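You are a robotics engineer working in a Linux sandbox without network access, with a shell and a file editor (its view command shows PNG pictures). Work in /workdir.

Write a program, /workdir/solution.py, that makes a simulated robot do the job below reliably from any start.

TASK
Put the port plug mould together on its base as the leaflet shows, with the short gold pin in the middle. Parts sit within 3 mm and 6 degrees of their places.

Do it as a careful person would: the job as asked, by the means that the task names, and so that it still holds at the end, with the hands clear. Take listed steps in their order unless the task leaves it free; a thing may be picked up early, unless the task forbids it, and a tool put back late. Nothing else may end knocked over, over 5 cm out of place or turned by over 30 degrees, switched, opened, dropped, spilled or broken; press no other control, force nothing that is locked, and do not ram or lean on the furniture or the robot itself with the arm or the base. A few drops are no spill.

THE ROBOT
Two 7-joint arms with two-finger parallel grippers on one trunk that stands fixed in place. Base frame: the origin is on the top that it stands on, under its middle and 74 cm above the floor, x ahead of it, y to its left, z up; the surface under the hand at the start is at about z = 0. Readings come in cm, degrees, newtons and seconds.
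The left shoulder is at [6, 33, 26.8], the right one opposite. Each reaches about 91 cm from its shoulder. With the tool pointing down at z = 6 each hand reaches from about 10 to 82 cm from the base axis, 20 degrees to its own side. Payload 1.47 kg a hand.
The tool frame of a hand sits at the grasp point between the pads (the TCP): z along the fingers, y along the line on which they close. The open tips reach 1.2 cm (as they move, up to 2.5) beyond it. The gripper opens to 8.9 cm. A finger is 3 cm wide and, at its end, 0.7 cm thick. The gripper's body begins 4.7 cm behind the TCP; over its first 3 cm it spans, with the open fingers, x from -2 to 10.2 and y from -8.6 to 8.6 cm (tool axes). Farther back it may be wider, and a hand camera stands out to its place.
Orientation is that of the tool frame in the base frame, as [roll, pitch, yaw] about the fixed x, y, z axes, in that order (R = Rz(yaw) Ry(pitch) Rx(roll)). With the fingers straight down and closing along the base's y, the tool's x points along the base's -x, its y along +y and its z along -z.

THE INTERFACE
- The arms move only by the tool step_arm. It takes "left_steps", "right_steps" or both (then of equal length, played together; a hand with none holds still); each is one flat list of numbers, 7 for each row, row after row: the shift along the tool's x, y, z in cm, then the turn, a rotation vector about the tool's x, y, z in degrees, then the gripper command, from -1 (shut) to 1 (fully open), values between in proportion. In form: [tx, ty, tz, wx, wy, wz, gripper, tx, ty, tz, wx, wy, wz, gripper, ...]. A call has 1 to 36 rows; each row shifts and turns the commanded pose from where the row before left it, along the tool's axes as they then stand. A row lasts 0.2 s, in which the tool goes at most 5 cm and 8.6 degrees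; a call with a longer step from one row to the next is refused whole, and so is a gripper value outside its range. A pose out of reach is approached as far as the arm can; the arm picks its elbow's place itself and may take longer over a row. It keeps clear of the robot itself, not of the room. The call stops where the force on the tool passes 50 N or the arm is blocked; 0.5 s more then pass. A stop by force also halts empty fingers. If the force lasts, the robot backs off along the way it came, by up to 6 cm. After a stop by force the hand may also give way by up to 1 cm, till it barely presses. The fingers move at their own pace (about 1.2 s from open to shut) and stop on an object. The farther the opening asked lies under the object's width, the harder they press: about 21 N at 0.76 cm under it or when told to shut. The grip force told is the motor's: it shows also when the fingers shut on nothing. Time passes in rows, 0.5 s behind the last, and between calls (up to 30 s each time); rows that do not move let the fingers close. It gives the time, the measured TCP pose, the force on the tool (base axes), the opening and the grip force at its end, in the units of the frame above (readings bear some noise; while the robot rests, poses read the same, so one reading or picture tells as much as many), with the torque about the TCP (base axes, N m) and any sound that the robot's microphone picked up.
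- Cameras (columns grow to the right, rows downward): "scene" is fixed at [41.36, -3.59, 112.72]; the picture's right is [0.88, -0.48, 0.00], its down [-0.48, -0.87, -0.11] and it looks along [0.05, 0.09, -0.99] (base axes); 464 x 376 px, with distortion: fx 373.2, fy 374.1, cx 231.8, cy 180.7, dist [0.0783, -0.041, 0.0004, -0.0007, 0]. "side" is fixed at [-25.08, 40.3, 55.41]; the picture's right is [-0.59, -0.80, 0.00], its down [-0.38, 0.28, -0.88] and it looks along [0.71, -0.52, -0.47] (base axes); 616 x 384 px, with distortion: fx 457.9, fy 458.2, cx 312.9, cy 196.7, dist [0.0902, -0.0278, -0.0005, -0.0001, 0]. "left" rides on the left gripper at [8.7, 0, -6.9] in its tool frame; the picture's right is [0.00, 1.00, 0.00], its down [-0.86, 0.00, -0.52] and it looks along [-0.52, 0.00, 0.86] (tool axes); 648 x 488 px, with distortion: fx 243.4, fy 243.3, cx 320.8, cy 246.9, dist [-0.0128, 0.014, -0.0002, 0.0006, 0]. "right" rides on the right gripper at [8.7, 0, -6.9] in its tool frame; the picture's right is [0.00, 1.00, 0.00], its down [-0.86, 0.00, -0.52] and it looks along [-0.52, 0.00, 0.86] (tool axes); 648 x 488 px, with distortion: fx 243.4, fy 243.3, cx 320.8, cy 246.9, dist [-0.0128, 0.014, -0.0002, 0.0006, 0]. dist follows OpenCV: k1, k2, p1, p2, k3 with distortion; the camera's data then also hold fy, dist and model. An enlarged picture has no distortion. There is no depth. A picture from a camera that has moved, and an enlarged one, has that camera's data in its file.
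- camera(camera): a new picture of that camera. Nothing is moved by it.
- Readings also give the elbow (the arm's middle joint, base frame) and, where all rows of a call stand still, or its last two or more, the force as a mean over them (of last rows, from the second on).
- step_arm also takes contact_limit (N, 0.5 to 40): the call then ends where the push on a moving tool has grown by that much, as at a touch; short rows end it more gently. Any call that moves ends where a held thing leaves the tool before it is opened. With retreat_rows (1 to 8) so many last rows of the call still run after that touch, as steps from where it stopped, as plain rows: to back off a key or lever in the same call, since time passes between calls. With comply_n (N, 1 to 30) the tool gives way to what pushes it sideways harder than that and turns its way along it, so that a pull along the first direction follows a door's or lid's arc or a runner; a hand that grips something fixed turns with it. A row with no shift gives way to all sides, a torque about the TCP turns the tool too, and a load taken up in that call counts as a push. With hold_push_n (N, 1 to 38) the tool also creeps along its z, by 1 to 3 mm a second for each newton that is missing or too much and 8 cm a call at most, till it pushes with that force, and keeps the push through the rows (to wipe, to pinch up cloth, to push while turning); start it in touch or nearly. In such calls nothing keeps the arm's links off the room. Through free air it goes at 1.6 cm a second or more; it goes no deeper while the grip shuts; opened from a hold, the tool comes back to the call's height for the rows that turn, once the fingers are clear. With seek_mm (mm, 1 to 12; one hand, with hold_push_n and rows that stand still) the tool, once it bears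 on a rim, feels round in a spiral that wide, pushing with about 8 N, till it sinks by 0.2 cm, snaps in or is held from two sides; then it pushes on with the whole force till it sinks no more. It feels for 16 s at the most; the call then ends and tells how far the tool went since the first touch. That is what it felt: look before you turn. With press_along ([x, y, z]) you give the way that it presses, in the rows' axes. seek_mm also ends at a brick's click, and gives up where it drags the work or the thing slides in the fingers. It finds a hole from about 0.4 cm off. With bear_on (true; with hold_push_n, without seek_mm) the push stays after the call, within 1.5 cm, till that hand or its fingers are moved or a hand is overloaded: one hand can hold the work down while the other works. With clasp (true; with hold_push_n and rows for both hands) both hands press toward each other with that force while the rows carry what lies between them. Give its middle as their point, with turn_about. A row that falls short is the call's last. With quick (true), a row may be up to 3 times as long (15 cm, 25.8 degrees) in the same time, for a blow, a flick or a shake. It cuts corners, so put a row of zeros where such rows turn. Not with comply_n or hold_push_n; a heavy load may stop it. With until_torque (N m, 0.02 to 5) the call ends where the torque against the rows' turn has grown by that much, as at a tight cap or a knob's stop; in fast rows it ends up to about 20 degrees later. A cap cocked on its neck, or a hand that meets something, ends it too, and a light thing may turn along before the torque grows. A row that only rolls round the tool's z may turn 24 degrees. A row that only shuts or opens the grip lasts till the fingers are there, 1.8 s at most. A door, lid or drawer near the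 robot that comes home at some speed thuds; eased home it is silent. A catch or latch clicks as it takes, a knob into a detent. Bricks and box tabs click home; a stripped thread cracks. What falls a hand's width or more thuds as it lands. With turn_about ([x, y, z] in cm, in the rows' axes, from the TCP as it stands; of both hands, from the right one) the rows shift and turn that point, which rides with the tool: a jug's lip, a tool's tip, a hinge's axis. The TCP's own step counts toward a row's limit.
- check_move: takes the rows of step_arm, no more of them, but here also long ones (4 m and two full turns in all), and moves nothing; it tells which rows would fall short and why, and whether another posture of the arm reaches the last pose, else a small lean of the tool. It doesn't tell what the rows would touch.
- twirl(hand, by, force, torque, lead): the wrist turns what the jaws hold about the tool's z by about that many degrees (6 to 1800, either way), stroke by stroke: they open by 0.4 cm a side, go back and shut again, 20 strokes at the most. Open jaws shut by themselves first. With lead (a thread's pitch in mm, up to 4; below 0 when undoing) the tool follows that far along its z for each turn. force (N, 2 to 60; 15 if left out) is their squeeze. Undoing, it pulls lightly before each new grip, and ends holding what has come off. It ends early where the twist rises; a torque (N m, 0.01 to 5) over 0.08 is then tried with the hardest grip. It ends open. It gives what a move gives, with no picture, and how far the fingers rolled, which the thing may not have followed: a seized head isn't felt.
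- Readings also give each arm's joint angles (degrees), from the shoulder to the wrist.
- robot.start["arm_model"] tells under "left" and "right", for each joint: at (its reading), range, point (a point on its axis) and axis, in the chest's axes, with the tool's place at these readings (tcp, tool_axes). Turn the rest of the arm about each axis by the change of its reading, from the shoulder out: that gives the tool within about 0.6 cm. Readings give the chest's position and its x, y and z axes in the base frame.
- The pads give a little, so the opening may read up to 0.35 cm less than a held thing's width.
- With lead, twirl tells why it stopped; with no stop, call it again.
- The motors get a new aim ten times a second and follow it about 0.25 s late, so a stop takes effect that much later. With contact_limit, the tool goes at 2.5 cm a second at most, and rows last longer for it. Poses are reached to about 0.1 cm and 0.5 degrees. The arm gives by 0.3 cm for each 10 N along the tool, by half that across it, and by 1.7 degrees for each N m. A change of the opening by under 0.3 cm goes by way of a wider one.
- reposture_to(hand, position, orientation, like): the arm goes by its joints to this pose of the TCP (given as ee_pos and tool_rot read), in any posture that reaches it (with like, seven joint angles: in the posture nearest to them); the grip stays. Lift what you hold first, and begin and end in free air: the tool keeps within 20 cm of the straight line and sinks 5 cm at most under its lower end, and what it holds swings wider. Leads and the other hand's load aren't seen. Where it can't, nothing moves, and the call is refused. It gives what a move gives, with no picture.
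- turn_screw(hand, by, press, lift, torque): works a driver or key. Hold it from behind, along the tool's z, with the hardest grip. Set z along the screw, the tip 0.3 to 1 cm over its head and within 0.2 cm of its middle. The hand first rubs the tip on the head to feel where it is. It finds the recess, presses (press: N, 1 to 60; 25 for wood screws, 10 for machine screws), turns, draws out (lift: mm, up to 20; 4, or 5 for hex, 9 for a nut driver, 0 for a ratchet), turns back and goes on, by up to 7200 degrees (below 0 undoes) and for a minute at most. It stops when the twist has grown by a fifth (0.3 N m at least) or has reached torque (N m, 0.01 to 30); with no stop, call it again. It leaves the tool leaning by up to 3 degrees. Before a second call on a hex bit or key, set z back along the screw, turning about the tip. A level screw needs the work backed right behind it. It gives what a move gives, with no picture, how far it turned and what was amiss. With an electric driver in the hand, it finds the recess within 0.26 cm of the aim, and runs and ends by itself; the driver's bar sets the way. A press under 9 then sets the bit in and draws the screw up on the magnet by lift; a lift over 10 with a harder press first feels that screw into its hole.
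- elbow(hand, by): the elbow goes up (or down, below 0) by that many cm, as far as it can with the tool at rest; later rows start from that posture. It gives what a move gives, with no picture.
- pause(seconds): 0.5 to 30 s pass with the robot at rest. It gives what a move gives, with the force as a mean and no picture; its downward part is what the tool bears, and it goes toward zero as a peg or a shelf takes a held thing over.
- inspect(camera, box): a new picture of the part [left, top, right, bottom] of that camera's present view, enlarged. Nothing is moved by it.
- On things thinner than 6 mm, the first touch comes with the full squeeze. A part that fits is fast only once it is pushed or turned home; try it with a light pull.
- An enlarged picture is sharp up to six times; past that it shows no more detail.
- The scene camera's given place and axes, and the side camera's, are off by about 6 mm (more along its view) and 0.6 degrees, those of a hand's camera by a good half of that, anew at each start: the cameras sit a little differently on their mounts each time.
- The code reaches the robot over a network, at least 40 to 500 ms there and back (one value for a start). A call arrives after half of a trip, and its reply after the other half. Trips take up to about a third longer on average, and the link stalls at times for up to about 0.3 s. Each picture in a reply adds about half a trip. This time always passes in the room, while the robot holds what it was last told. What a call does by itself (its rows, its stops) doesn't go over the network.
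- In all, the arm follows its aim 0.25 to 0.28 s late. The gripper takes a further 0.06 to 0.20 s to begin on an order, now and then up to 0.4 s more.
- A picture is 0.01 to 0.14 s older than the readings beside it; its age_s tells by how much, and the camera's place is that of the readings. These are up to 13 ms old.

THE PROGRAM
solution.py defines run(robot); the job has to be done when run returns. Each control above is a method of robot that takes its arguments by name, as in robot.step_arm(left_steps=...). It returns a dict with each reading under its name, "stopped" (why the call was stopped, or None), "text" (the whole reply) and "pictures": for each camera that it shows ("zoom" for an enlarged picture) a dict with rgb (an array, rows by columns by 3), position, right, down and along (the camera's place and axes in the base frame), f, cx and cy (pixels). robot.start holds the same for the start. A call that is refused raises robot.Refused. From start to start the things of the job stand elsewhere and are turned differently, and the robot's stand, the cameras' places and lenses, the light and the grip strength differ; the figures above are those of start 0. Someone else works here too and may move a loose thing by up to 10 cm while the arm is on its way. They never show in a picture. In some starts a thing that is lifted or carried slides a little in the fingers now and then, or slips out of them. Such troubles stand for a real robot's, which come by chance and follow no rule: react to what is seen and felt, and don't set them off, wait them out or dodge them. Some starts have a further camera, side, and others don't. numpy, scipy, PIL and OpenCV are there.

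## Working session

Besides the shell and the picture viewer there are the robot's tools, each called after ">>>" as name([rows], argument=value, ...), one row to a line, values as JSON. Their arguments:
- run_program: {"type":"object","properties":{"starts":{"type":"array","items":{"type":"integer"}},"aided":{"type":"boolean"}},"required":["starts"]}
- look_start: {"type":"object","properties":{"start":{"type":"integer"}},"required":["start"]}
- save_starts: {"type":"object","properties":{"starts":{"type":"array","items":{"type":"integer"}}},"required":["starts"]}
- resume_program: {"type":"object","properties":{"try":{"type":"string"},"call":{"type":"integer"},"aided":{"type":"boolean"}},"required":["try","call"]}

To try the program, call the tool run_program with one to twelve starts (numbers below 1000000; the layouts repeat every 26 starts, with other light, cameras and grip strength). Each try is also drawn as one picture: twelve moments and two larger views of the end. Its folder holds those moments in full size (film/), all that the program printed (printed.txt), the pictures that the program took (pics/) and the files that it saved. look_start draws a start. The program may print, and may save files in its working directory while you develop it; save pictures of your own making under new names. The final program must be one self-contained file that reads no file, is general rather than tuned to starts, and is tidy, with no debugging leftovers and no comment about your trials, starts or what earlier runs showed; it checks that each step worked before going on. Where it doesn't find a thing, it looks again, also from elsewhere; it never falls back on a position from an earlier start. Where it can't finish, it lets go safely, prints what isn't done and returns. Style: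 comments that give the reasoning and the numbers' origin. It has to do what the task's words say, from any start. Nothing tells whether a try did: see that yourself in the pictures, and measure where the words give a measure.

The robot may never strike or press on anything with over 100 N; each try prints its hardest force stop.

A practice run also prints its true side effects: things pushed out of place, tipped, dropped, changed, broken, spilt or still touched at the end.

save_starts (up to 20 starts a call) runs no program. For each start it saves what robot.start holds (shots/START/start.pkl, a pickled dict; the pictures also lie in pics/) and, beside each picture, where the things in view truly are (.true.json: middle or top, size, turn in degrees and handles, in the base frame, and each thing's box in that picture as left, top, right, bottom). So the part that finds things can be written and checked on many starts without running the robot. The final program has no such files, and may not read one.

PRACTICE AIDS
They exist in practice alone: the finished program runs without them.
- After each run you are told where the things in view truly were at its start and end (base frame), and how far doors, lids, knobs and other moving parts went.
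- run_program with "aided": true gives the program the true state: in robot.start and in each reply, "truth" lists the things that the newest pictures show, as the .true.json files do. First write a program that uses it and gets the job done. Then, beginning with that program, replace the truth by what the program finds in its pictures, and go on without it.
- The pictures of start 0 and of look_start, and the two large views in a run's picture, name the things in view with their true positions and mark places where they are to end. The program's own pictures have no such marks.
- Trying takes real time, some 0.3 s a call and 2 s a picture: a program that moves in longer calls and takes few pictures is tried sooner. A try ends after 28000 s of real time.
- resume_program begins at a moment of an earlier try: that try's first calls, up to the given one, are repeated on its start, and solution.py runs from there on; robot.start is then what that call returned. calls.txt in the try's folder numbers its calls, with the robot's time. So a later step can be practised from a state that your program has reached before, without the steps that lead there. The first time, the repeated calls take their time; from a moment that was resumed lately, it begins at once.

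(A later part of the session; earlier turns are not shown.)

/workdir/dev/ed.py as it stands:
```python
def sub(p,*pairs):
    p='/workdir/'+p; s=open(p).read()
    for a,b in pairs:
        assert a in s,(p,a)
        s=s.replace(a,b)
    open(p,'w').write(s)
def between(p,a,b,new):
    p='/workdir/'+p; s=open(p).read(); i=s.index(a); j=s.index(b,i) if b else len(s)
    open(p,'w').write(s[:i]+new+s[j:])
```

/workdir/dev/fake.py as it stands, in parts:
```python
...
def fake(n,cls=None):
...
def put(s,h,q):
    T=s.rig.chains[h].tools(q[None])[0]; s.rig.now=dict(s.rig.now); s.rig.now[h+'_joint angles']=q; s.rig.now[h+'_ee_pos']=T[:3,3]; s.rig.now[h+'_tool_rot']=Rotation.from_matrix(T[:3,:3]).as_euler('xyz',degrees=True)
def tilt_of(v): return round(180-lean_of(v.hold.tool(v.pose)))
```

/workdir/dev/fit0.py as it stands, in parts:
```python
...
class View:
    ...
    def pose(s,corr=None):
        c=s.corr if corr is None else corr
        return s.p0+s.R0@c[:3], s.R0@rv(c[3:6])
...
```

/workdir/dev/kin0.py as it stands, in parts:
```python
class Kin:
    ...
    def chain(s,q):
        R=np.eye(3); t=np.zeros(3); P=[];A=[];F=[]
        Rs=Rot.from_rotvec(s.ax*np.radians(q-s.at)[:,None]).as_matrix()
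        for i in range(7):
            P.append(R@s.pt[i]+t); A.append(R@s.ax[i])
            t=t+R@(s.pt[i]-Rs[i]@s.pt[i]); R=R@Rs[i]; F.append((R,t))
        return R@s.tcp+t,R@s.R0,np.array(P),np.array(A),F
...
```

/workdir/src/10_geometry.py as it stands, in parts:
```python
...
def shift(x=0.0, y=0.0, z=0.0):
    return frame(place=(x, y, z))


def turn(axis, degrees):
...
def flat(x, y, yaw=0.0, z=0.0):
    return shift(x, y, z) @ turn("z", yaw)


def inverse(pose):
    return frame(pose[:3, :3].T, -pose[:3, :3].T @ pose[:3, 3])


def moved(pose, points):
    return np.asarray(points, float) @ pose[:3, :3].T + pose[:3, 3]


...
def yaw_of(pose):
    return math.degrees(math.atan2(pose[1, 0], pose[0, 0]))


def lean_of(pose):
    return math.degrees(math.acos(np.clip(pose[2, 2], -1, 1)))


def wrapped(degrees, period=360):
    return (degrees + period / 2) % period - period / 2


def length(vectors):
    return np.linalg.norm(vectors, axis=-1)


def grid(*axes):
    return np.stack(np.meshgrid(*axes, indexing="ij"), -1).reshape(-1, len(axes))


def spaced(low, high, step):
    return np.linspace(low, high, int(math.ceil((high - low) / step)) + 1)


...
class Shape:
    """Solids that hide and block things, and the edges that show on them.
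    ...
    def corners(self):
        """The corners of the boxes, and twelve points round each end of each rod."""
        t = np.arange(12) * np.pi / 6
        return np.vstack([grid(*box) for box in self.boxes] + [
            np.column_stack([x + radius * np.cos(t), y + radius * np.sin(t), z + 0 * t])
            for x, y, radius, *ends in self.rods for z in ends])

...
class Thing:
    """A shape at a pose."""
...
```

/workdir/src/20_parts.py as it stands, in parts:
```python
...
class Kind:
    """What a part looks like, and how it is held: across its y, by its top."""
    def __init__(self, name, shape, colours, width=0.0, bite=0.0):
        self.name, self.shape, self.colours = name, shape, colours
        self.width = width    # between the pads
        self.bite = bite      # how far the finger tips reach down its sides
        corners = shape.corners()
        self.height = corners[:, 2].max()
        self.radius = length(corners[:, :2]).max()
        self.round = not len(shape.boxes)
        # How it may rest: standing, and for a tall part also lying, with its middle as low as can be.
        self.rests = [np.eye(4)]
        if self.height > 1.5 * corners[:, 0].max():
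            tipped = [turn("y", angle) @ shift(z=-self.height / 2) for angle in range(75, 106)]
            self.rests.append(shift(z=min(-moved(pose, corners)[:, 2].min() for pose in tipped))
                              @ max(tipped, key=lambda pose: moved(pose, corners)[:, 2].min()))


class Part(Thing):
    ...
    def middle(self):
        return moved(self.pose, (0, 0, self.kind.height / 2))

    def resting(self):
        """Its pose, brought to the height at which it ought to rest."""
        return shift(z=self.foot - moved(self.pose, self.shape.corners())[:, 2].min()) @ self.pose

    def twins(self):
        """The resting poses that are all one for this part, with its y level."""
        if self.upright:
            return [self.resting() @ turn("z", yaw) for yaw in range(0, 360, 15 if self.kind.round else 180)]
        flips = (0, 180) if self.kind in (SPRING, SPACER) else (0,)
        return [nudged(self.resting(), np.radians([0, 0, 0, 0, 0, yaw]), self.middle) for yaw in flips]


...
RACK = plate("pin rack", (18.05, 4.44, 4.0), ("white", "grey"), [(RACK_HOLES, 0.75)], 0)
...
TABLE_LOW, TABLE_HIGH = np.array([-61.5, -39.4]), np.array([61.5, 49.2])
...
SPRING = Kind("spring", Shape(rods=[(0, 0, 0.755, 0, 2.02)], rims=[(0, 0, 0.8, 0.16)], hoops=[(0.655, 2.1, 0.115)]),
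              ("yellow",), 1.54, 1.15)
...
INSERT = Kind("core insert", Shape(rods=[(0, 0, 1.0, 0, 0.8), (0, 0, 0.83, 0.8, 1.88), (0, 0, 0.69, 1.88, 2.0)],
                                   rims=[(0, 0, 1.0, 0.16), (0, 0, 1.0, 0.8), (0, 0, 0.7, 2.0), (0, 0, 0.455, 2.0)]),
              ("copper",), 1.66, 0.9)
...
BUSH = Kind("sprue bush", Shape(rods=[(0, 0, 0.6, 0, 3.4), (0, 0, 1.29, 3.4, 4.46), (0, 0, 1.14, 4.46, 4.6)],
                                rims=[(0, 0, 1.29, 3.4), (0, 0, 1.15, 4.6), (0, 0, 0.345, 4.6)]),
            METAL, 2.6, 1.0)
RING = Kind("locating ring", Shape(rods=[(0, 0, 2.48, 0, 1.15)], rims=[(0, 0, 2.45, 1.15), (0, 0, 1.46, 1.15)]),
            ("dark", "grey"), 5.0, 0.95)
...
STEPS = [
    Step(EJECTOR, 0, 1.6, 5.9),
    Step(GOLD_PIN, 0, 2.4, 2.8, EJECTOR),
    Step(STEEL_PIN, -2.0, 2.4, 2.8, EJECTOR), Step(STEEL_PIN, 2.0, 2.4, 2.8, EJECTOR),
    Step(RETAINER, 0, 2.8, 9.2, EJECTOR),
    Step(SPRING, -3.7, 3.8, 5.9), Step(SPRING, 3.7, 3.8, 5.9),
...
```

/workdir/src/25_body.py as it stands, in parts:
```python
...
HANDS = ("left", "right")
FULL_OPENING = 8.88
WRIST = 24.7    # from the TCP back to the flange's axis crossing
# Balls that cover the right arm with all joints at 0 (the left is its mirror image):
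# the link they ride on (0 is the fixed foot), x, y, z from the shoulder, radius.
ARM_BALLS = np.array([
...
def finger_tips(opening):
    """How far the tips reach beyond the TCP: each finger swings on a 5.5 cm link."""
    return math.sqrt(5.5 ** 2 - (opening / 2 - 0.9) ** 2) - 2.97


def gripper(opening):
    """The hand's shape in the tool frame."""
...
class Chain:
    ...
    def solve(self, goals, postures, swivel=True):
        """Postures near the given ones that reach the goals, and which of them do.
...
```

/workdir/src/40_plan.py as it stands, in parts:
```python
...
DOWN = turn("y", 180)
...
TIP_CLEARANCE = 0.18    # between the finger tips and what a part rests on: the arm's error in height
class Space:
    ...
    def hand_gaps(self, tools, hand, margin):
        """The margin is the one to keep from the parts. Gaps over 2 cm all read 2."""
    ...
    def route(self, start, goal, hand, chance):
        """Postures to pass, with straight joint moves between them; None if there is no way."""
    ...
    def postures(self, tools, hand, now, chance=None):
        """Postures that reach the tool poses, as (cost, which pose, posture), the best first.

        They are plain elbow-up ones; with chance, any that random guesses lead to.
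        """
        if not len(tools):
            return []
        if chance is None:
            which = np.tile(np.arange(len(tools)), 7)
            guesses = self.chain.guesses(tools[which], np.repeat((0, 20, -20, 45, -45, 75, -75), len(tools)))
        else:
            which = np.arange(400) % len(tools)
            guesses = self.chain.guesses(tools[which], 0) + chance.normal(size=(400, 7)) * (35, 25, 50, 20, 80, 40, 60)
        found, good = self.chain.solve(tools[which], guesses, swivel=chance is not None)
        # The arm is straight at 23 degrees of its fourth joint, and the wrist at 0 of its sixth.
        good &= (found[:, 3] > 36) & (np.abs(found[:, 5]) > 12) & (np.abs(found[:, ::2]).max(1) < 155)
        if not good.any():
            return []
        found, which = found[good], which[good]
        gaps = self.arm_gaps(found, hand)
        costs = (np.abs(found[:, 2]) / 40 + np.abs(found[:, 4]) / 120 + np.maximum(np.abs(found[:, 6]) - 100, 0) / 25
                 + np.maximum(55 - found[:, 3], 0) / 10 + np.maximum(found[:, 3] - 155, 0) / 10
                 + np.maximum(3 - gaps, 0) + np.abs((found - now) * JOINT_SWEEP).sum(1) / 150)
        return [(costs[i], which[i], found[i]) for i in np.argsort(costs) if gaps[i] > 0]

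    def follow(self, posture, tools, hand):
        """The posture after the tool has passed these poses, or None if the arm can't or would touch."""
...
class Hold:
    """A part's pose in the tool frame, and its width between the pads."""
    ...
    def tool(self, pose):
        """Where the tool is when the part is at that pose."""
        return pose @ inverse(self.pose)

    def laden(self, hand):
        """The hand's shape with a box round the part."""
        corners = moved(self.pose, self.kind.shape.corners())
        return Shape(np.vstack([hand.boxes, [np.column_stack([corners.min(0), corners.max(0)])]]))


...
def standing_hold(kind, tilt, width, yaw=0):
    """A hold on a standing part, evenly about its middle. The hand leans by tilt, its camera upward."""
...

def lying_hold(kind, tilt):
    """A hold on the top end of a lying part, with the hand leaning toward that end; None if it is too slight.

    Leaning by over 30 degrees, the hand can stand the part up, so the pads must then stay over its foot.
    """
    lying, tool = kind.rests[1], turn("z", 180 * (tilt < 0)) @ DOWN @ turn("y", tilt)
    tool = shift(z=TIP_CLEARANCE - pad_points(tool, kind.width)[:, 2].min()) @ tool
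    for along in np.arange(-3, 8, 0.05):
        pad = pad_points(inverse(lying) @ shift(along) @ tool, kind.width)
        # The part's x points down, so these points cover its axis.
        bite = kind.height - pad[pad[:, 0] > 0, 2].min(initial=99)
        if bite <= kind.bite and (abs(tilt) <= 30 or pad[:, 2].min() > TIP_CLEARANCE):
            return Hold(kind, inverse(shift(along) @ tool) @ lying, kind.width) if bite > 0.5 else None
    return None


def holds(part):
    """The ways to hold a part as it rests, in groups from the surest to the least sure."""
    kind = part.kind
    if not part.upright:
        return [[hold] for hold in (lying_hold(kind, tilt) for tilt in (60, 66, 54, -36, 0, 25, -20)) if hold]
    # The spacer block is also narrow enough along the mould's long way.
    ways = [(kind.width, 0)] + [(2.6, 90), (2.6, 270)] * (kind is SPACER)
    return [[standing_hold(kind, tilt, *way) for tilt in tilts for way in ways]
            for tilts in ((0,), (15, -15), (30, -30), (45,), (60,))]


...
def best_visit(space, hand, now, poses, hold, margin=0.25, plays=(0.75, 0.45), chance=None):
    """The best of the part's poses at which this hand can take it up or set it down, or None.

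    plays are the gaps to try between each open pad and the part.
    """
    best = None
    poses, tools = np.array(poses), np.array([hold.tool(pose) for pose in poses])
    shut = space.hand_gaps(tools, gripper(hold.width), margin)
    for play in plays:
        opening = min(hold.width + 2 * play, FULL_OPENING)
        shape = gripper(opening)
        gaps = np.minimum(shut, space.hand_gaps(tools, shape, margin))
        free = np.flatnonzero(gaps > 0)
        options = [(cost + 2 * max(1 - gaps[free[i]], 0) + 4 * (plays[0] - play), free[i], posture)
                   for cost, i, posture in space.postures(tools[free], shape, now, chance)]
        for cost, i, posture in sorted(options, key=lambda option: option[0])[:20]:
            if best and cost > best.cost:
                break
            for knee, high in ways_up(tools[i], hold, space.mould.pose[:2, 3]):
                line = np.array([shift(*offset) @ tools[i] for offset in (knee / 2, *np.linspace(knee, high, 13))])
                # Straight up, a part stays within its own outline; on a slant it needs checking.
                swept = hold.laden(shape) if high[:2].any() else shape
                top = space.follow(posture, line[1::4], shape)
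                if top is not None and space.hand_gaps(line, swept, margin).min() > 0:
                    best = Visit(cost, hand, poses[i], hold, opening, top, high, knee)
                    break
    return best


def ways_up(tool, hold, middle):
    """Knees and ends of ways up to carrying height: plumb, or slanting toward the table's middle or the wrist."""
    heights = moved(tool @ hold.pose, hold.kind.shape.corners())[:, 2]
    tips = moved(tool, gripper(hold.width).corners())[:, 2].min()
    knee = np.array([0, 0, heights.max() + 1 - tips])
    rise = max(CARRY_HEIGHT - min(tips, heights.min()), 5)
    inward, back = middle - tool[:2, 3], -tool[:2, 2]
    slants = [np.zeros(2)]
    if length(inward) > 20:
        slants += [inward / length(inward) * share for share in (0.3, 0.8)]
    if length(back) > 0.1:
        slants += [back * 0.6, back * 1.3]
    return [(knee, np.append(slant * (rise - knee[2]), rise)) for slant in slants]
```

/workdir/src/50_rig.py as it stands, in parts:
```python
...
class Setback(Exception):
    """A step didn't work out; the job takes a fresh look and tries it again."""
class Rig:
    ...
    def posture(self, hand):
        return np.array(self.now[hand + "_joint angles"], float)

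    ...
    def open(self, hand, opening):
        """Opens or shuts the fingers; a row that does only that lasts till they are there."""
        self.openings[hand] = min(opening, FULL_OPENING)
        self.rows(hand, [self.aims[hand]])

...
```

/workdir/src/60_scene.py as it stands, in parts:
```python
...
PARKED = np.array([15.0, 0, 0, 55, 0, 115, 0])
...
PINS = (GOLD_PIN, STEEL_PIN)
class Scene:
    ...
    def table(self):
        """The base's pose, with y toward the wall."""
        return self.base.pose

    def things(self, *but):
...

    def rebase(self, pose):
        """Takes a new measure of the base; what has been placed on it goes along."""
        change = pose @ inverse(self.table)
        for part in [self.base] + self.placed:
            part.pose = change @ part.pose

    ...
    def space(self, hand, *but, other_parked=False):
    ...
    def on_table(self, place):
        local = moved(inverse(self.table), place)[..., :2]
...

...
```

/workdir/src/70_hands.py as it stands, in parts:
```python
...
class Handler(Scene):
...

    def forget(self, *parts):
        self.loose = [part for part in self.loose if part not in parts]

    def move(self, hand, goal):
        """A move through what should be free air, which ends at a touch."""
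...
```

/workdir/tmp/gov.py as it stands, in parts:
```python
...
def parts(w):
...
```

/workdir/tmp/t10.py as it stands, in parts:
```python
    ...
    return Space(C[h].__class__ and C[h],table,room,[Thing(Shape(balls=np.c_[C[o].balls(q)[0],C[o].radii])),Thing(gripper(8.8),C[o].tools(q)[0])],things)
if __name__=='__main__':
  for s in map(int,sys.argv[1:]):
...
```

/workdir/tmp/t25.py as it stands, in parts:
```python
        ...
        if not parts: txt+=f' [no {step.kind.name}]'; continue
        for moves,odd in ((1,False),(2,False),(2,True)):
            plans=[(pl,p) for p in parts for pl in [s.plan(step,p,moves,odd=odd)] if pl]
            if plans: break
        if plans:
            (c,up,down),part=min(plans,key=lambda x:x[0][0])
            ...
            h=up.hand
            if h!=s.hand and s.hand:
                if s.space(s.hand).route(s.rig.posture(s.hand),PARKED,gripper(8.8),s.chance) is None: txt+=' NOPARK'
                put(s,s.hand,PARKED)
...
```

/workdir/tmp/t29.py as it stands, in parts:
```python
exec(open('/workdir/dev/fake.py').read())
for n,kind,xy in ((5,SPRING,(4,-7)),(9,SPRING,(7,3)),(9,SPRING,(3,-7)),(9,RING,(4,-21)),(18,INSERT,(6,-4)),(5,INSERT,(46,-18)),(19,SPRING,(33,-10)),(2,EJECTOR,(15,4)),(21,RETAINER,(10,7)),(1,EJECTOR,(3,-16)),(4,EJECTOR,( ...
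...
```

```bash
cd /workdir && export OMP_NUM_THREADS=1 && cat > tmp/t30.py <<'EOF'
exec(open('/workdir/dev/fake.py').read())
for n,kind,xy in ((18,INSERT,(6,-4)),(9,SPRING,(3,-7)),(9,SPRING,(7,3))):
    s=fake(n); part=min(s.loose,key=lambda p:length(p.pose[:2,3]-xy)); order=[st.kind for st in STEPS]
    s.loose=[p for p in s.loose if p.kind is RACK or order.index(p.kind)>=order.index(kind)]
    S=s.space('left',part,other_parked=True); sh=gripper(kind.width+.9); print(n,kind.name)
    for tilt in (-36,-30,-22,-15,15,22,30,37,45,52,60):
        row=[]
        for off in (0,.3,.6,.9):
            hold=standing_hold(kind,tilt,kind.width); hold.pose=hold.pose@shift(-off*np.sign(tilt))
            yaws=np.arange(0,360,5); tools=np.array([hold.tool(part.resting()@turn('z',y)) for y in yaws])
            g=S.hand_gaps(tools,sh,.25); row.append(f'{g.max():.2f}@{yaws[g.argmax()]}({(g>0).sum()})')
        print('  ',tilt,*row)
EOF
python3 tmp/t30.py
```

```text
18 core insert
   -36 -0.35@345(0) -0.21@340(0) 0.05@340(1) 0.33@340(3)
   -30 -0.26@350(0) -0.16@350(0) 0.12@345(1) 0.42@345(4)
   -22 -0.37@345(0) -0.09@345(0) 0.19@345(3) 0.48@345(7)
   -15 -0.50@330(0) -0.26@330(0) 0.04@330(1) 0.34@330(5)
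   15 -0.53@120(0) -0.43@140(0) -0.19@140(0) -0.02@135(0)
   22 -0.68@110(0) -0.46@145(0) -0.32@140(0) -0.12@140(0)
   30 -0.56@150(0) -0.44@155(0) -0.20@155(0) 0.04@175(3)
   37 -0.24@170(0) -0.01@170(0) 0.27@170(5) 0.56@170(9)
   45 -0.16@170(0) 0.10@170(2) 0.39@170(7) 0.68@170(10)
   52 -0.01@170(0) 0.24@170(5) 0.30@160(9) 0.57@160(13)
   60 -0.15@160(0) 0.15@160(2) 0.30@155(3) 0.46@155(6)
9 spring
   -36 -0.11@90(0) 0.10@85(1) 0.40@85(3) 0.44@85(6)
   -30 0.08@95(2) 0.30@90(4) 0.48@85(5) 0.66@80(7)
   -22 0.23@95(5) 0.51@95(9) 0.80@95(13) 0.97@90(16)
   -15 0.27@95(5) 0.57@95(8) 0.87@95(12) 1.17@95(15)
   15 -0.41@230(0) -0.19@240(0) 0.00@240(1) 0.16@235(3)
   22 -0.37@245(0) -0.18@245(0) -0.01@240(0) 0.23@240(3)
   30 -0.46@245(0) -0.21@250(0) 0.04@250(1) 0.21@245(6)
   37 -0.00@275(0) 0.28@275(5) 0.57@275(9) 0.86@275(14)
   45 -0.07@275(0) 0.22@275(4) 0.51@275(8) 0.60@280(13)
   52 -0.08@275(0) 0.09@280(3) 0.19@260(5) 0.34@255(6)
   60 -0.21@265(0) -0.07@260(0) 0.04@255(1) -0.17@220(0)
9 spring
   -36 0.26@275(4) 0.56@275(8) 0.85@275(11) 1.14@275(18)
   -30 0.35@275(6) 0.65@275(8) 0.93@275(11) 1.22@275(17)
   -22 -0.01@260(0) 0.27@260(12) 0.55@260(16) 0.84@260(18)
   -15 -0.76@260(0) -0.47@260(0) -0.18@260(0) 0.11@260(15)
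   15 -0.81@125(0) -0.52@125(0) -0.23@130(0) 0.06@130(5)
   22 -0.15@130(0) 0.03@130(1) 0.26@130(5) 0.42@135(6)
   30 -0.19@120(0) 0.10@120(3) 0.39@120(15) 0.61@120(21)
   37 0.25@95(4) 0.55@95(10) 0.84@95(16) 1.12@95(24)
   45 0.19@95(4) 0.48@95(8) 0.78@95(12) 1.06@95(26)
   52 0.18@95(4) 0.47@95(7) 0.54@105(9) 0.79@110(22)
   60 -0.07@110(0) 0.20@110(2) 0.48@110(5) 0.72@110(12)
```

```bash
cd /workdir && export OMP_NUM_THREADS=1 && python3 - <<'EOF'
exec(open('dev/ed.py').read())
sub('src/40_plan.py',('''def lying_hold(kind, tilt):''','''def corner_hold(kind, tilt):
    """A hold with the pads' upper corners, which keeps the hand farthest from what stands behind the part."""
    tool = DOWN @ turn("y", tilt)
    # The pads' ends cross the part's axis at this height, 0.6 cm or more from their corners.
    crossing = kind.height - kind.bite * math.cos(math.radians(tilt)) ** 2
    along = min(2.6, (crossing - TIP_CLEARANCE) / math.sin(math.radians(abs(tilt))))
    point = moved(tool, (math.copysign(along - 1.6, tilt), 0, finger_tips(kind.width)))
    return Hold(kind, inverse(shift(*-point) @ shift(z=crossing) @ tool), kind.width)


def pressing_hold(kind, tilt):
    """The finger tips set on a flat part's top, 3.2 cm apart: that suits the ring as well as the plates."""
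    tool = DOWN @ turn("y", tilt)
    point = moved(tool, (-1.6 * np.sign(tilt), 0, finger_tips(3.2)))
    spot = Kind("spot", Shape(rods=[(0, 0, 0.1, 0, kind.height)]), ())
    return Hold(spot, inverse(shift(*-point) @ shift(z=kind.height) @ tool), 3.2)


def lying_hold(kind, tilt):'''),
('''    return [[standing_hold(kind, tilt, *way) for tilt in tilts for way in ways]
            for tilts in ((0,), (15, -15), (30, -30), (45,), (60,))]
''','''    groups = [[standing_hold(kind, tilt, *way) for tilt in tilts for way in ways]
              for tilts in ((0,), (15, -15), (30, -30), (45,), (60,))]
    return groups + [[corner_hold(kind, tilt) for tilt in (-22, -32, 37)]] * kind.round
'''),
('''    if length(inward) > 20:
        slants += [inward / length(inward) * share for share in (0.3, 0.8)]
    if length(back) > 0.1:
        slants += [back * 0.6, back * 1.3]
''','''    if length(back) > 0.1:
        slants += [back * 0.6, back * 1.3]
    if length(inward) > 20:
        slants += [turn("z", aside)[:2, :2] @ inward / length(inward) * share
                   for aside, share in ((0, 0.3), (0, 0.8), (0, 1.6), (35, 1.2), (-35, 1.2))]
'''))
open('src/65_choose.py','a').write('''
    def plan_drag(self, step, part, odd):
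        """How to draw a flat part to where it can be taken up: the visit to its top, and the shift. Or None."""
        pose = part.resting()
        inward = math.degrees(math.atan2(*(self.table - pose)[1::-1, 3]))
        skin, others = moved(pose, part.shape.skin()), self.things(part) + self.room
        ways = []
        for distance, aside in itertools.product((6, 10, 14, 19), (0, 25, -25, 50, -50, 75, -75, 100, -100)):
            way = moved(turn("z", inward + aside), (distance, 0, 0))
            swept = np.vstack([skin + way * share for share in spaced(0, 1, 1 / distance)])
            gaps = np.min([thing.distance(swept) for thing in others], 0)
            # The way must keep 0.6 cm from all else, or as much as the part has now.
            if gaps.min() > min(0.6, gaps[:len(skin)].min() - 0.1) and self.on_table(swept).all():
                plan = any(self.plan(step, part, moves, Part(part.kind, shift(*way) @ pose)) for moves in (1, 2))
                ways += [way] * plan
            if len(ways) >= 5:
                break
        # The tips may press anywhere along a plate, the nearer its middle the better.
        ends = max(part.shape.corners()[:, 0].max() - 2.5, 0)
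        for along, tilt, hand in itertools.product(dict.fromkeys((0, ends, -ends)), (0, 25, -25, 45, 60), HANDS):
            hold, space = pressing_hold(part.kind, tilt), self.space(hand, part, other_parked=True)
            poses = [pose @ flat(along, 0, yaw) for yaw in range(0, 360, 15)]
            shape = gripper(hold.width)
            while poses and ways:
                visit = best_visit(space, hand, self.rig.posture(hand), poses, hold, plays=(0,), chance=self.chance if odd else None)
                if visit is None:
                    break
                tool = hold.tool(visit.pose)
                low = space.follow(visit.posture, [shift(*visit.knee) @ tool, tool], shape)
                for way in ways if low is not None else ():
                    line = np.array([shift(*(way * share)) @ tool for share in spaced(0, 1, 0.1)])
                    if space.hand_gaps(line, shape, 0.25).min() > 0 and space.follow(low, line[2::2], shape) is not None:
                        return visit, way
                poses = [other for other in poses if not np.array_equal(other, visit.pose)]
        return None
''')
sub('tmp/t25.py',("""        for moves,odd in ((1,False),(2,False),(2,True)):
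            plans=[(pl,p) for p in parts for pl in [s.plan(step,p,moves,odd=odd)] if pl]
            if plans: break
""","""        for moves,odd in ((1,False),(2,False),('d',False),(1,False),(2,False),(2,True),('d',True),(1,False),(2,False)):
            if moves=='d':
                t1=time.time(); p=parts[0]; dr=p.kind.height<1.5*p.kind.radius and s.plan_drag(step,p,odd)
                if dr:
                    txt+=f' <drag {p.kind.name}({p.pose[0,3]:.0f},{p.pose[1,3]:.0f}) {dr[0].hand[0]} t{tilt_of(dr[0])} {dr[1][:2].round()} {dr[0].posture.round()} odd={odd} {time.time()-t1:.0f}s>'
                    if s.space(dr[0].hand).route(PARKED,dr[0].posture,gripper(3.2),s.chance) is None: txt+=' NOROUTE'
                    p.pose=shift(*dr[1])@p.pose
                continue
            plans=[(pl,p) for p in parts for pl in [s.plan(step,p,moves,odd=odd)] if pl]
            if plans: break
"""),("""            if h!=s.hand and s.hand:
""","""            if s.hand and h!=s.hand:
"""))
EOF
(timeout 560 python3 tmp/t25.py $(seq 0 2 25) > tmp/o1.txt 2>&1 &  timeout 560 python3 tmp/t25.py $(seq 1 2 25) > tmp/o2.txt 2>&1; wait); sort -n tmp/o1.txt tmp/o2.txt
```

```text
0  <ejector plate(85,-7,89) NONE> 35
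1  <drag ejector plate(3,-16) l t25 [ 6. -0.] [  74.   -1.  -18.  127.   29.   60. -112.] odd=False 8s> <ejector plate(9,-16,-77) m2 r t30> <retainer plate(4,14,-16) m2 r t45> 27
2  <spring(83,-9,-25) m1 r t32> <sprue bush(73,-6,-18) m2 l t15> 16
3  <core plate(82,-17,-5) m1 r t30> <drag cavity plate(89,11) l t45 [-11.   8.] [ 17.  59.  -6.  52.  28.  27. -30.] odd=False 16s> <cavity plate(77,19,64) m1 l t30> 25
4  <drag ejector plate(0,21) r t60 [  2. -10.] [  62.   28.   -8.  101.   54.   91. -136.] odd=False 14s> <drag cavity plate(5,-16) l t25 [6. 2.] [  55.  -22.   10.  147.   35.   57. -103.] odd=False 3s> <locating ring(86,10,-43) m1 l t45> 30
5  <sprue bush(8,-19,-68) m2 l t30> 19
6  <drag ejector plate(87,6) l t45 [-6.  2.] [ 16.  59.   6.  54. -30.  25.  32.] odd=False 9s> <ejector plate(81,8,38) m2 l t45> <retainer plate(86,-18,-67) NONE> <sprue bush(14,-26,-20) m2 r t30> 45
7  <retainer plate(14,4,-66) m2 l t45> route retainer plate 2 4 1s <spring(85,-2,-28) m1 r t32> 20
8  <drag retainer plate(4,18) l t25 [ 9. -5.] [ 90. -26.  -1. 148.   2.  83.   5.] odd=False 27s> <spring(82,7,3) m1 l t32> <locating ring(83,13,-83) m1 l t30> 41
9  <ejector plate(80,1,-59) m2 l t30> <spring(7,3,-78) m1 l t32> <spacer block(12,-20,-42) m2 l t30> <drag locating ring(4,-21) l t25 [5. 3.] [  83.  -26.    2.  159.   -7.   22. -167.] odd=False 79s> <locating ring(9,-18,-2) m1 l t30> 130
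10  <retainer plate(82,7,-21) m2 l t30> 10
11  <drag ejector plate(81,1) l t45 [-6. -0.] [ 21.  54.  -6.  57.  51.  43. -71.] odd=False 6s> <ejector plate(75,1,76) m2 r t30> <spacer block(9,17,-1) m1 r t30> 17
12  <drag retainer plate(88,-20) r t45 [-5.  3.] [ 20.  55. -15.  61. -22.  27.  48.] odd=False 15s> <retainer plate(83,-17,-46) m2 r t45> <spring(33,-34,31) m1 l t22> route spring 3 4 1s 46
13  <drag retainer plate(88,-7) r t45 [-10.  -2.] [ 27.  64. -19.  47.   2.  27.  21.] odd=False 19s> <retainer plate(79,-10,78) m2 r t30> 31
14  <ejector plate(5,-13,1) m2 r t30> <locating ring(82,7,64) m1 l t30> 18
15  <retainer plate(89,-9,-76) NONE> 46
16  <spacer block(8,-22,10) m2 r t30> 8
17  <drag ejector plate(83,8) l t25 [-5.  4.] [17. 50. -0. 59.  2. 46. -4.] odd=False 8s> <ejector plate(79,12,-80) m2 l t30> route spring 3 2 1s 20
18  <core insert(6,-4,-25) m2 l t22> 26
19  <retainer plate(84,7,-44) m2 l t45> <cover plate(84,-5,-2) m1 r t45> 8
20  <spacer block(11,-20,16) m1 l t30> 13
21  <spring(86,7,-9) m1 l t32> <locating ring(81,-1,25) m1 l t30> 11
22  <drag retainer plate(87,-4) r t45 [-6.  1.] [ 17.  60.   6.  53. -28.  25.  30.] odd=False 7s> <retainer plate(81,-3,-36) m2 l t45> 15
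23  <retainer plate(86,-8,15) m2 r t45> route spring 2 3 0s 18
24  <spring(-8,6,-12) m1 l t32> route spring 3 3 4s 21
25  <ejector plate(80,6,5) m2 l t30> <retainer plate(85,-19,-47) m2 r t60> 8
```

```bash
cd /workdir && export OMP_NUM_THREADS=1 && cat > src/65_choose.py <<'EOF'


# ---------------------------------------------------------------------------
# Choosing how to get a part to its seat
# ---------------------------------------------------------------------------

class Move:
    """What to do next with a part. After the visit up it is seated, or set down by the visit down, or drawn along a way."""

    def __init__(self, part, up, down=None, way=None, cost=0.0):
        self.part, self.up, self.down, self.way, self.cost = part, up, down, way, cost


class Planner(Scene):
    def visit(self, hand, part, poses, hold, **options):
        space = self.space(hand, part, other_parked=True)
        return best_visit(space, hand, self.rig.posture(hand), poses, hold, **options)

    def seat_visit(self, hand, step, hold):
        """The way to set a part on its seat from that hold, or None."""
        # Only the bush and the ring stand clear of pins and pillars; all else is held from the long sides.
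        yaws = range(0, 360, 30 if step.kind in (BUSH, RING) else 180)
        seats = [self.table @ flat(step.x, 0, yaw, step.foot) for yaw in yaws]
        return self.visit(hand, None, seats, hold, margin=0.05, plays=(0.4,))

    def free_places(self, hand, part):
        """A few new places for the part, well apart, with room for the fingers, and handy for this arm."""
        room = max(part.kind.radius, part.kind.height / 2) + 3
        spans = [np.arange(low + room + 5, high - room - 5, 2) for low, high in zip(TABLE_LOW, TABLE_HIGH)]
        places = moved(self.table, grid(*spans, [0.2]))
        feet = [Thing(Shape(rods=[(*chain.shoulder[:2], 12, 0, 30)])) for chain in self.rig.chains.values()]
        gaps = np.min([thing.distance(places) for thing in self.things(part)]
                      + [thing.distance(places) - 4 for thing in self.room + feet], 0) - room
        # The arm is most at ease about 48 cm from its shoulder; the nearer the base, the shorter the carry.
        costs = (np.abs(length(places[:, :2] - self.rig.chains[hand].shoulder[:2]) - 48)
                 + 0.3 * length(places - self.table[:3, 3]) - 2 * np.minimum(gaps, 4))
        chosen = [part.middle[:2]]
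        for place in places[gaps > 0][np.argsort(costs[gaps > 0]), :2]:
            if len(chosen) <= 5 and length(place - chosen).min() > 10:
                chosen.append(place)
        return chosen[1:]

    def table_visit(self, hand, step, part, hold, moves=1):
        """The way to set the part down from that hold, where so many more moves can seat it; or None."""
        rest = part.kind.rests[moves - 1]
        # A part that is to lie must also point the right way, so its headings are tried in turn.
        headings = np.arange(0, 360, 20).reshape(1 if moves == 1 else 9, -1)
        for place, yaws in itertools.product(self.free_places(hand, part), headings):
            visit = self.visit(hand, part, [flat(*place, yaw) @ rest for yaw in yaws], hold)
            if visit and self.plan(step, part, moves, visit.pose):
                return visit
        return None

    def plan(self, step, part, moves, pose=None, chance=None):
        """The first of so many moves that end with the part on its seat, or None.

        pose is where an earlier move would leave the part; with chance, any posture may take it up.
        """
        resting = part if pose is None else Part(part.kind, pose)
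        for rank, group in enumerate(holds(resting)):
            options = []
            for hold, hand in itertools.product(group, HANDS):
                up = self.visit(hand, part, resting.twins(), hold, chance=chance)
                down = up and (self.seat_visit(hand, step, hold) if moves == 1
                               else self.table_visit(hand, step, part, hold, moves - 1))
                if down:
                    # A change of hands takes a little longer, the more so before that hand's camera is calibrated.
                    cost = 3 * rank + up.cost + down.cost + (hand != self.hand) + (hand not in self.bases)
                    options.append(Move(part, up, down if moves > 1 else None, cost=cost))
            if options:
                return min(options, key=lambda move: move.cost)
        return None

    def drag_ways(self, step, part):
        """A few free shifts along the table after which the part can be taken up."""
        pose, ways = part.resting(), []
        inward = math.degrees(math.atan2(*(self.table - pose)[1::-1, 3]))
        skin, others = moved(pose, part.shape.skin()), self.things(part) + self.room
        for distance, aside in itertools.product((6, 10, 14, 19), (0, 25, -25, 50, -50, 75, -75, 100, -100)):
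            way = moved(turn("z", inward + aside), (distance, 0, 0))
            swept = np.vstack([skin + way * share for share in spaced(0, 1, 1 / distance)])
            gaps = np.min([thing.distance(swept) for thing in others], 0)
            # The way must keep 0.6 cm from all else, or as much as the part has now.
            if len(ways) < 5 and gaps.min() > min(0.6, gaps[:len(skin)].min() - 0.1) and self.on_table(swept).all():
                # One cm short must do as well, since the part lags a little.
                if any(self.plan(step, part, moves, shift(*way * (1 - 1 / distance)) @ pose) for moves in (1, 2)):
                    ways.append(way)
        return ways

    def plan_drag(self, step, part, chance):
        """A move that draws a flat part, by pressing on its top, to where it can be taken up; or None."""
        ways = self.drag_ways(step, part) if len(part.kind.rests) == 1 and part.kind is not INSERT else []
        # The tips may press anywhere along a plate, the nearer its middle the better.
        end = max(part.shape.corners()[:, 0].max() - 2.5, 0)
        for along, tilt, hand in itertools.product(dict.fromkeys((0, end, -end)), (0, 25, -25, 45, 60), HANDS):
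            hold, space = pressing_hold(part.kind, tilt), self.space(hand, part, other_parked=True)
            poses, shape = [part.resting() @ flat(along, 0, yaw) for yaw in range(0, 360, 15)], gripper(hold.width)
            while poses and ways:
                visit = best_visit(space, hand, self.rig.posture(hand), poses, hold, plays=(0,), chance=chance)
                if visit is None:
                    break
                tool = hold.tool(visit.pose)
                low = space.follow(visit.posture, [shift(*visit.knee) @ tool, tool], shape)
                for way in ways if low is not None else ():
                    line = np.array([shift(*(way * share)) @ tool for share in spaced(0, 1, 0.1)])
                    if space.hand_gaps(line, shape, 0.25).min() > 0 and space.follow(low, line[2::2], shape) is not None:
                        return Move(part, visit, way=way)
                poses = [pose for pose in poses if not np.array_equal(pose, visit.pose)]
        return None

    def best_move(self, step, parts, chance):
        """The fewest moves come first; a lying part may need a third, to be turned round before it is stood up."""
        for moves in (1, 2, 3):
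            options = [self.plan(step, part, moves, chance=chance) for part in parts if moves < 3 or not part.upright]
            if any(options):
                return min(filter(None, options), key=lambda move: move.cost)
        return next(filter(None, (self.plan_drag(step, part, chance) for part in parts)), None)

    def choose(self, step):
        """The next move toward this step: with one of its parts, or else with a neighbour that is in the way."""
        parts = [part for part in self.loose if part.kind is step.kind]
        near = sorted(((min(other.distance(part.middle[None])[0] for part in parts), i, other)
                       for i, other in enumerate(self.loose) if other.kind not in (step.kind, RACK, *PINS)))
        for chance in (None, self.chance):
            move = self.best_move(step, parts, chance)
            for gap, _, other in near[:3]:
                if move is None and gap < 18:
                    self.forget(other)
                    helps = self.best_move(step, parts, chance)
                    self.loose.append(other)
                    move = helps and self.plan(next(later for later in STEPS if later.kind is other.kind), other, 2)
            if move:
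                return move
        raise Setback(f"no way to take up the {step.kind.name}")
EOF
python3 - <<'EOF'
exec(open('/workdir/dev/ed.py').read())
sub('src/20_parts.py',("if self.height > 1.5 * corners[:, 0].max():","if self.height > 1.5 * corners[:, 0].max() > 0.5:"))
sub('src/65_choose.py',(" if len(part.kind.rests) == 1 and part.kind is not INSERT else []"," if len(part.kind.rests) == 1 else []"))
sub('src/60_scene.py',("""    def rebase(self, pose):""","""    def forget(self, *parts):
        self.loose = [part for part in self.loose if part not in parts]

    def rebase(self, pose):"""))
sub('src/40_plan.py',("""        found, good = self.chain.solve(tools[which], guesses, swivel=chance is not None)
""","""        found, good = self.chain.solve(tools[which], guesses, swivel=chance is not None)
"""),("""    shut = space.hand_gaps(tools, gripper(hold.width), margin)
""","""    within = length(tools[:, :3, 3] - WRIST * tools[:, :3, 2] - space.chain.shoulder) < WRIST_REACH
    if not within.any():
        return None
    poses, tools = poses[within], tools[within]
    shut = space.hand_gaps(tools, gripper(hold.width), margin)
"""))
sub('src/25_body.py',("WRIST = 24.7    # from the TCP back to the flange's axis crossing\n","WRIST = 24.7    # from the TCP back to the flange's axis crossing\nWRIST_REACH = 72    # from the shoulder to that crossing, at the most\n"))
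EOF
cat > tmp/t25.py <<'EOF'
exec(open('/workdir/dev/fake.py').read())
def play(s,steps=STEPS):
    txt=''
    for step in steps:
        if not [p for p in s.loose if p.kind is step.kind]: txt+=f' [no {step.kind.name}]'
        else:
          for k in range(6):
            t1=time.time()
            try: m=s.choose(step)
            except Setback: part=[p for p in s.loose if p.kind is step.kind][0]; s.forget(part); txt+=f' <{step.kind.name}({part.pose[0,3]:.0f},{part.pose[1,3]:.0f},{wrapped(yaw_of(part.pose),180):.0f}) NONE>'; break
            part,up=m.part,m.up; h=up.hand; what='drag' if m.way is not None else 'put' if m.down else 'seat'
            if what!='seat' or tilt_of(up)>15: txt+=f' <{what} {part.kind.name}({part.pose[0,3]:.0f},{part.pose[1,3]:.0f}) {h[0]} t{tilt_of(up)} {time.time()-t1:.0f}s>'
            if s.hand and h!=s.hand:
                if s.space(s.hand).route(s.rig.posture(s.hand),PARKED,gripper(8.8),s.chance) is None: txt+=' NOPARK'
                put(s,s.hand,PARKED)
            s.hand=h; t1=time.time()
            r1=s.space(h).route(s.rig.posture(h),up.posture,gripper(up.opening),s.chance); put(s,h,up.posture); r2=[]
            if what=='drag': part.pose=shift(*m.way)@part.pose
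            else:
                s.forget(part); down=m.down or s.seat_visit(h,step,up.hold)
                r2=s.space(h).route(up.posture,down.posture,up.hold.laden(gripper(up.hold.width)),s.chance); put(s,h,down.posture)
                if m.down: s.loose.append(Part(part.kind,down.pose))
            if r1 is None or r2 is None: txt+=f' NOROUTE {step.kind.name} {r1 is None} {r2 is None}'
            elif len(r1)+len(r2)>5 or time.time()-t1>3: txt+=f' route {step.kind.name} {len(r1)} {len(r2)} {time.time()-t1:.0f}s'
            if what=='seat': break
        s.placed.append(Part(step.kind,s.table@shift(step.x,0,step.foot),step.foot))
    return txt
if __name__=='__main__':
  for n in map(int,sys.argv[1:]):
    t=time.time(); print(n,play(fake(n)),round(time.time()-t),flush=True)
EOF
python3 - <<'EOF'
exec(open('/workdir/dev/fake.py').read())
for k in [s.kind for s in STEPS]: print(k.name,len(k.rests), lean_of(k.rests[-1]), k.rests[-1][:3,3])
s=fake(0); c=s.rig.chains['left']; q=np.random.default_rng(0).uniform(c.range[:,0],c.range[:,1],(40000,7)); q=q[q[:,3]>33]; T=c.tools(q); print(length(T[:,:3,3]-WRIST*T[:,:3,2]-c.shoulder).max())
EOF
python3 -m cProfile -s cumtime tmp/t25.py 15 | head -32 | cut -c1-200
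```

```text
ejector plate 1 0.0 [0. 0. 0.]
gold pin 2 94.0 [-2.793  0.     0.769]
ejector pin 2 93.0 [-3.395  0.     0.74 ]
ejector pin 2 93.0 [-3.395  0.     0.74 ]
retainer plate 1 0.0 [0. 0. 0.]
spring 2 90.0 [-1.01   0.     0.755]
spring 2 90.0 [-1.01   0.     0.755]
spacer block 2 90.0 [-2.3  0.   1.3]
spacer block 2 90.0 [-2.3  0.   1.3]
core plate 1 0.0 [0. 0. 0.]
core insert 2 99.0 [-0.988  0.     1.114]
core insert 2 99.0 [-0.988  0.     1.114]
cavity plate 1 0.0 [0. 0. 0.]
cover plate 1 0.0 [0. 0. 0.]
sprue bush 2 79.0 [-2.258  0.     0.618]
locating ring 1 0.0 [0. 0. 0.]
72.18149814426982
15  <put cover plate(72,2) l t15 13s> <drag retainer plate(89,-9) r t45 8s> <put retainer plate(78,-0) l t45 0s> 29
         21893717 function calls (21658181 primitive calls) in 29.678 seconds

   Ordered by: cumulative time

   ncalls  tottime  percall  cumtime  percall filename:lineno(function)
    399/1    0.005    0.000   29.691   29.691 {built-in method builtins.exec}
        1    0.000    0.000   29.691   29.691 t25.py:1(<module>)
        1    0.002    0.002   28.937   28.937 t25.py:2(play)
       19    0.000    0.000   27.510    1.448 65_choose.py:119(choose)
       20    0.000    0.000   25.311    1.266 65_choose.py:111(best_move)
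  190/179    0.016    0.000   22.647    0.127 65_choose.py:54(plan)
     2388    0.008    0.000   22.467    0.009 65_choose.py:15(visit)
      129    0.000    0.000   18.279    0.142 {built-in method builtins.next}
        6    0.000    0.000   18.239    3.040 65_choose.py:117(<genexpr>)
        3    0.010    0.003   18.239    6.080 65_choose.py:90(plan_drag)
     2478    0.113    0.000   17.674    0.007 40_plan.py:248(best_visit)
        3    0.010    0.003   16.087    5.362 65_choose.py:74(drag_ways)
322181/101747    0.181    0.000   13.478    0.000 {built-in method builtins.any}
      225    0.002    0.000   13.388    0.060 65_choose.py:86(<genexpr>)
    37200    2.467    0.000    8.737    0.000 10_geometry.py:161(distance)
     2094    1.755    0.001    7.243    0.003 40_plan.py:47(hand_gaps)
   528948    7.122    0.000    7.122    0.000 {method 'reduce' of 'numpy.ufunc' objects}
     7057    1.419    0.000    6.955    0.001 25_body.py:85(solve)
     1703    0.026    0.000    6.583    0.004 40_plan.py:144(follow)
    56229    1.355    0.000    6.116    0.000 10_geometry.py:177(corners)
     2515    0.028    0.000    6.085    0.002 60_scene.py:44(space)
    26270    0.034    0.000    5.903    0.000 10_geometry.py:208(distance)
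     2515    0.121    0.000    5.464    0.002 40_plan.py:15(__init__)
      387    0.027    0.000    4.174    0.011 40_plan.py:119(postures)
     2048    0.143    0.000    4.032    0.002 40_plan.py:32(arm_gaps)
   107352    0.223    0.000    3.724    0.000 10_geometry.py:74(grid)
```

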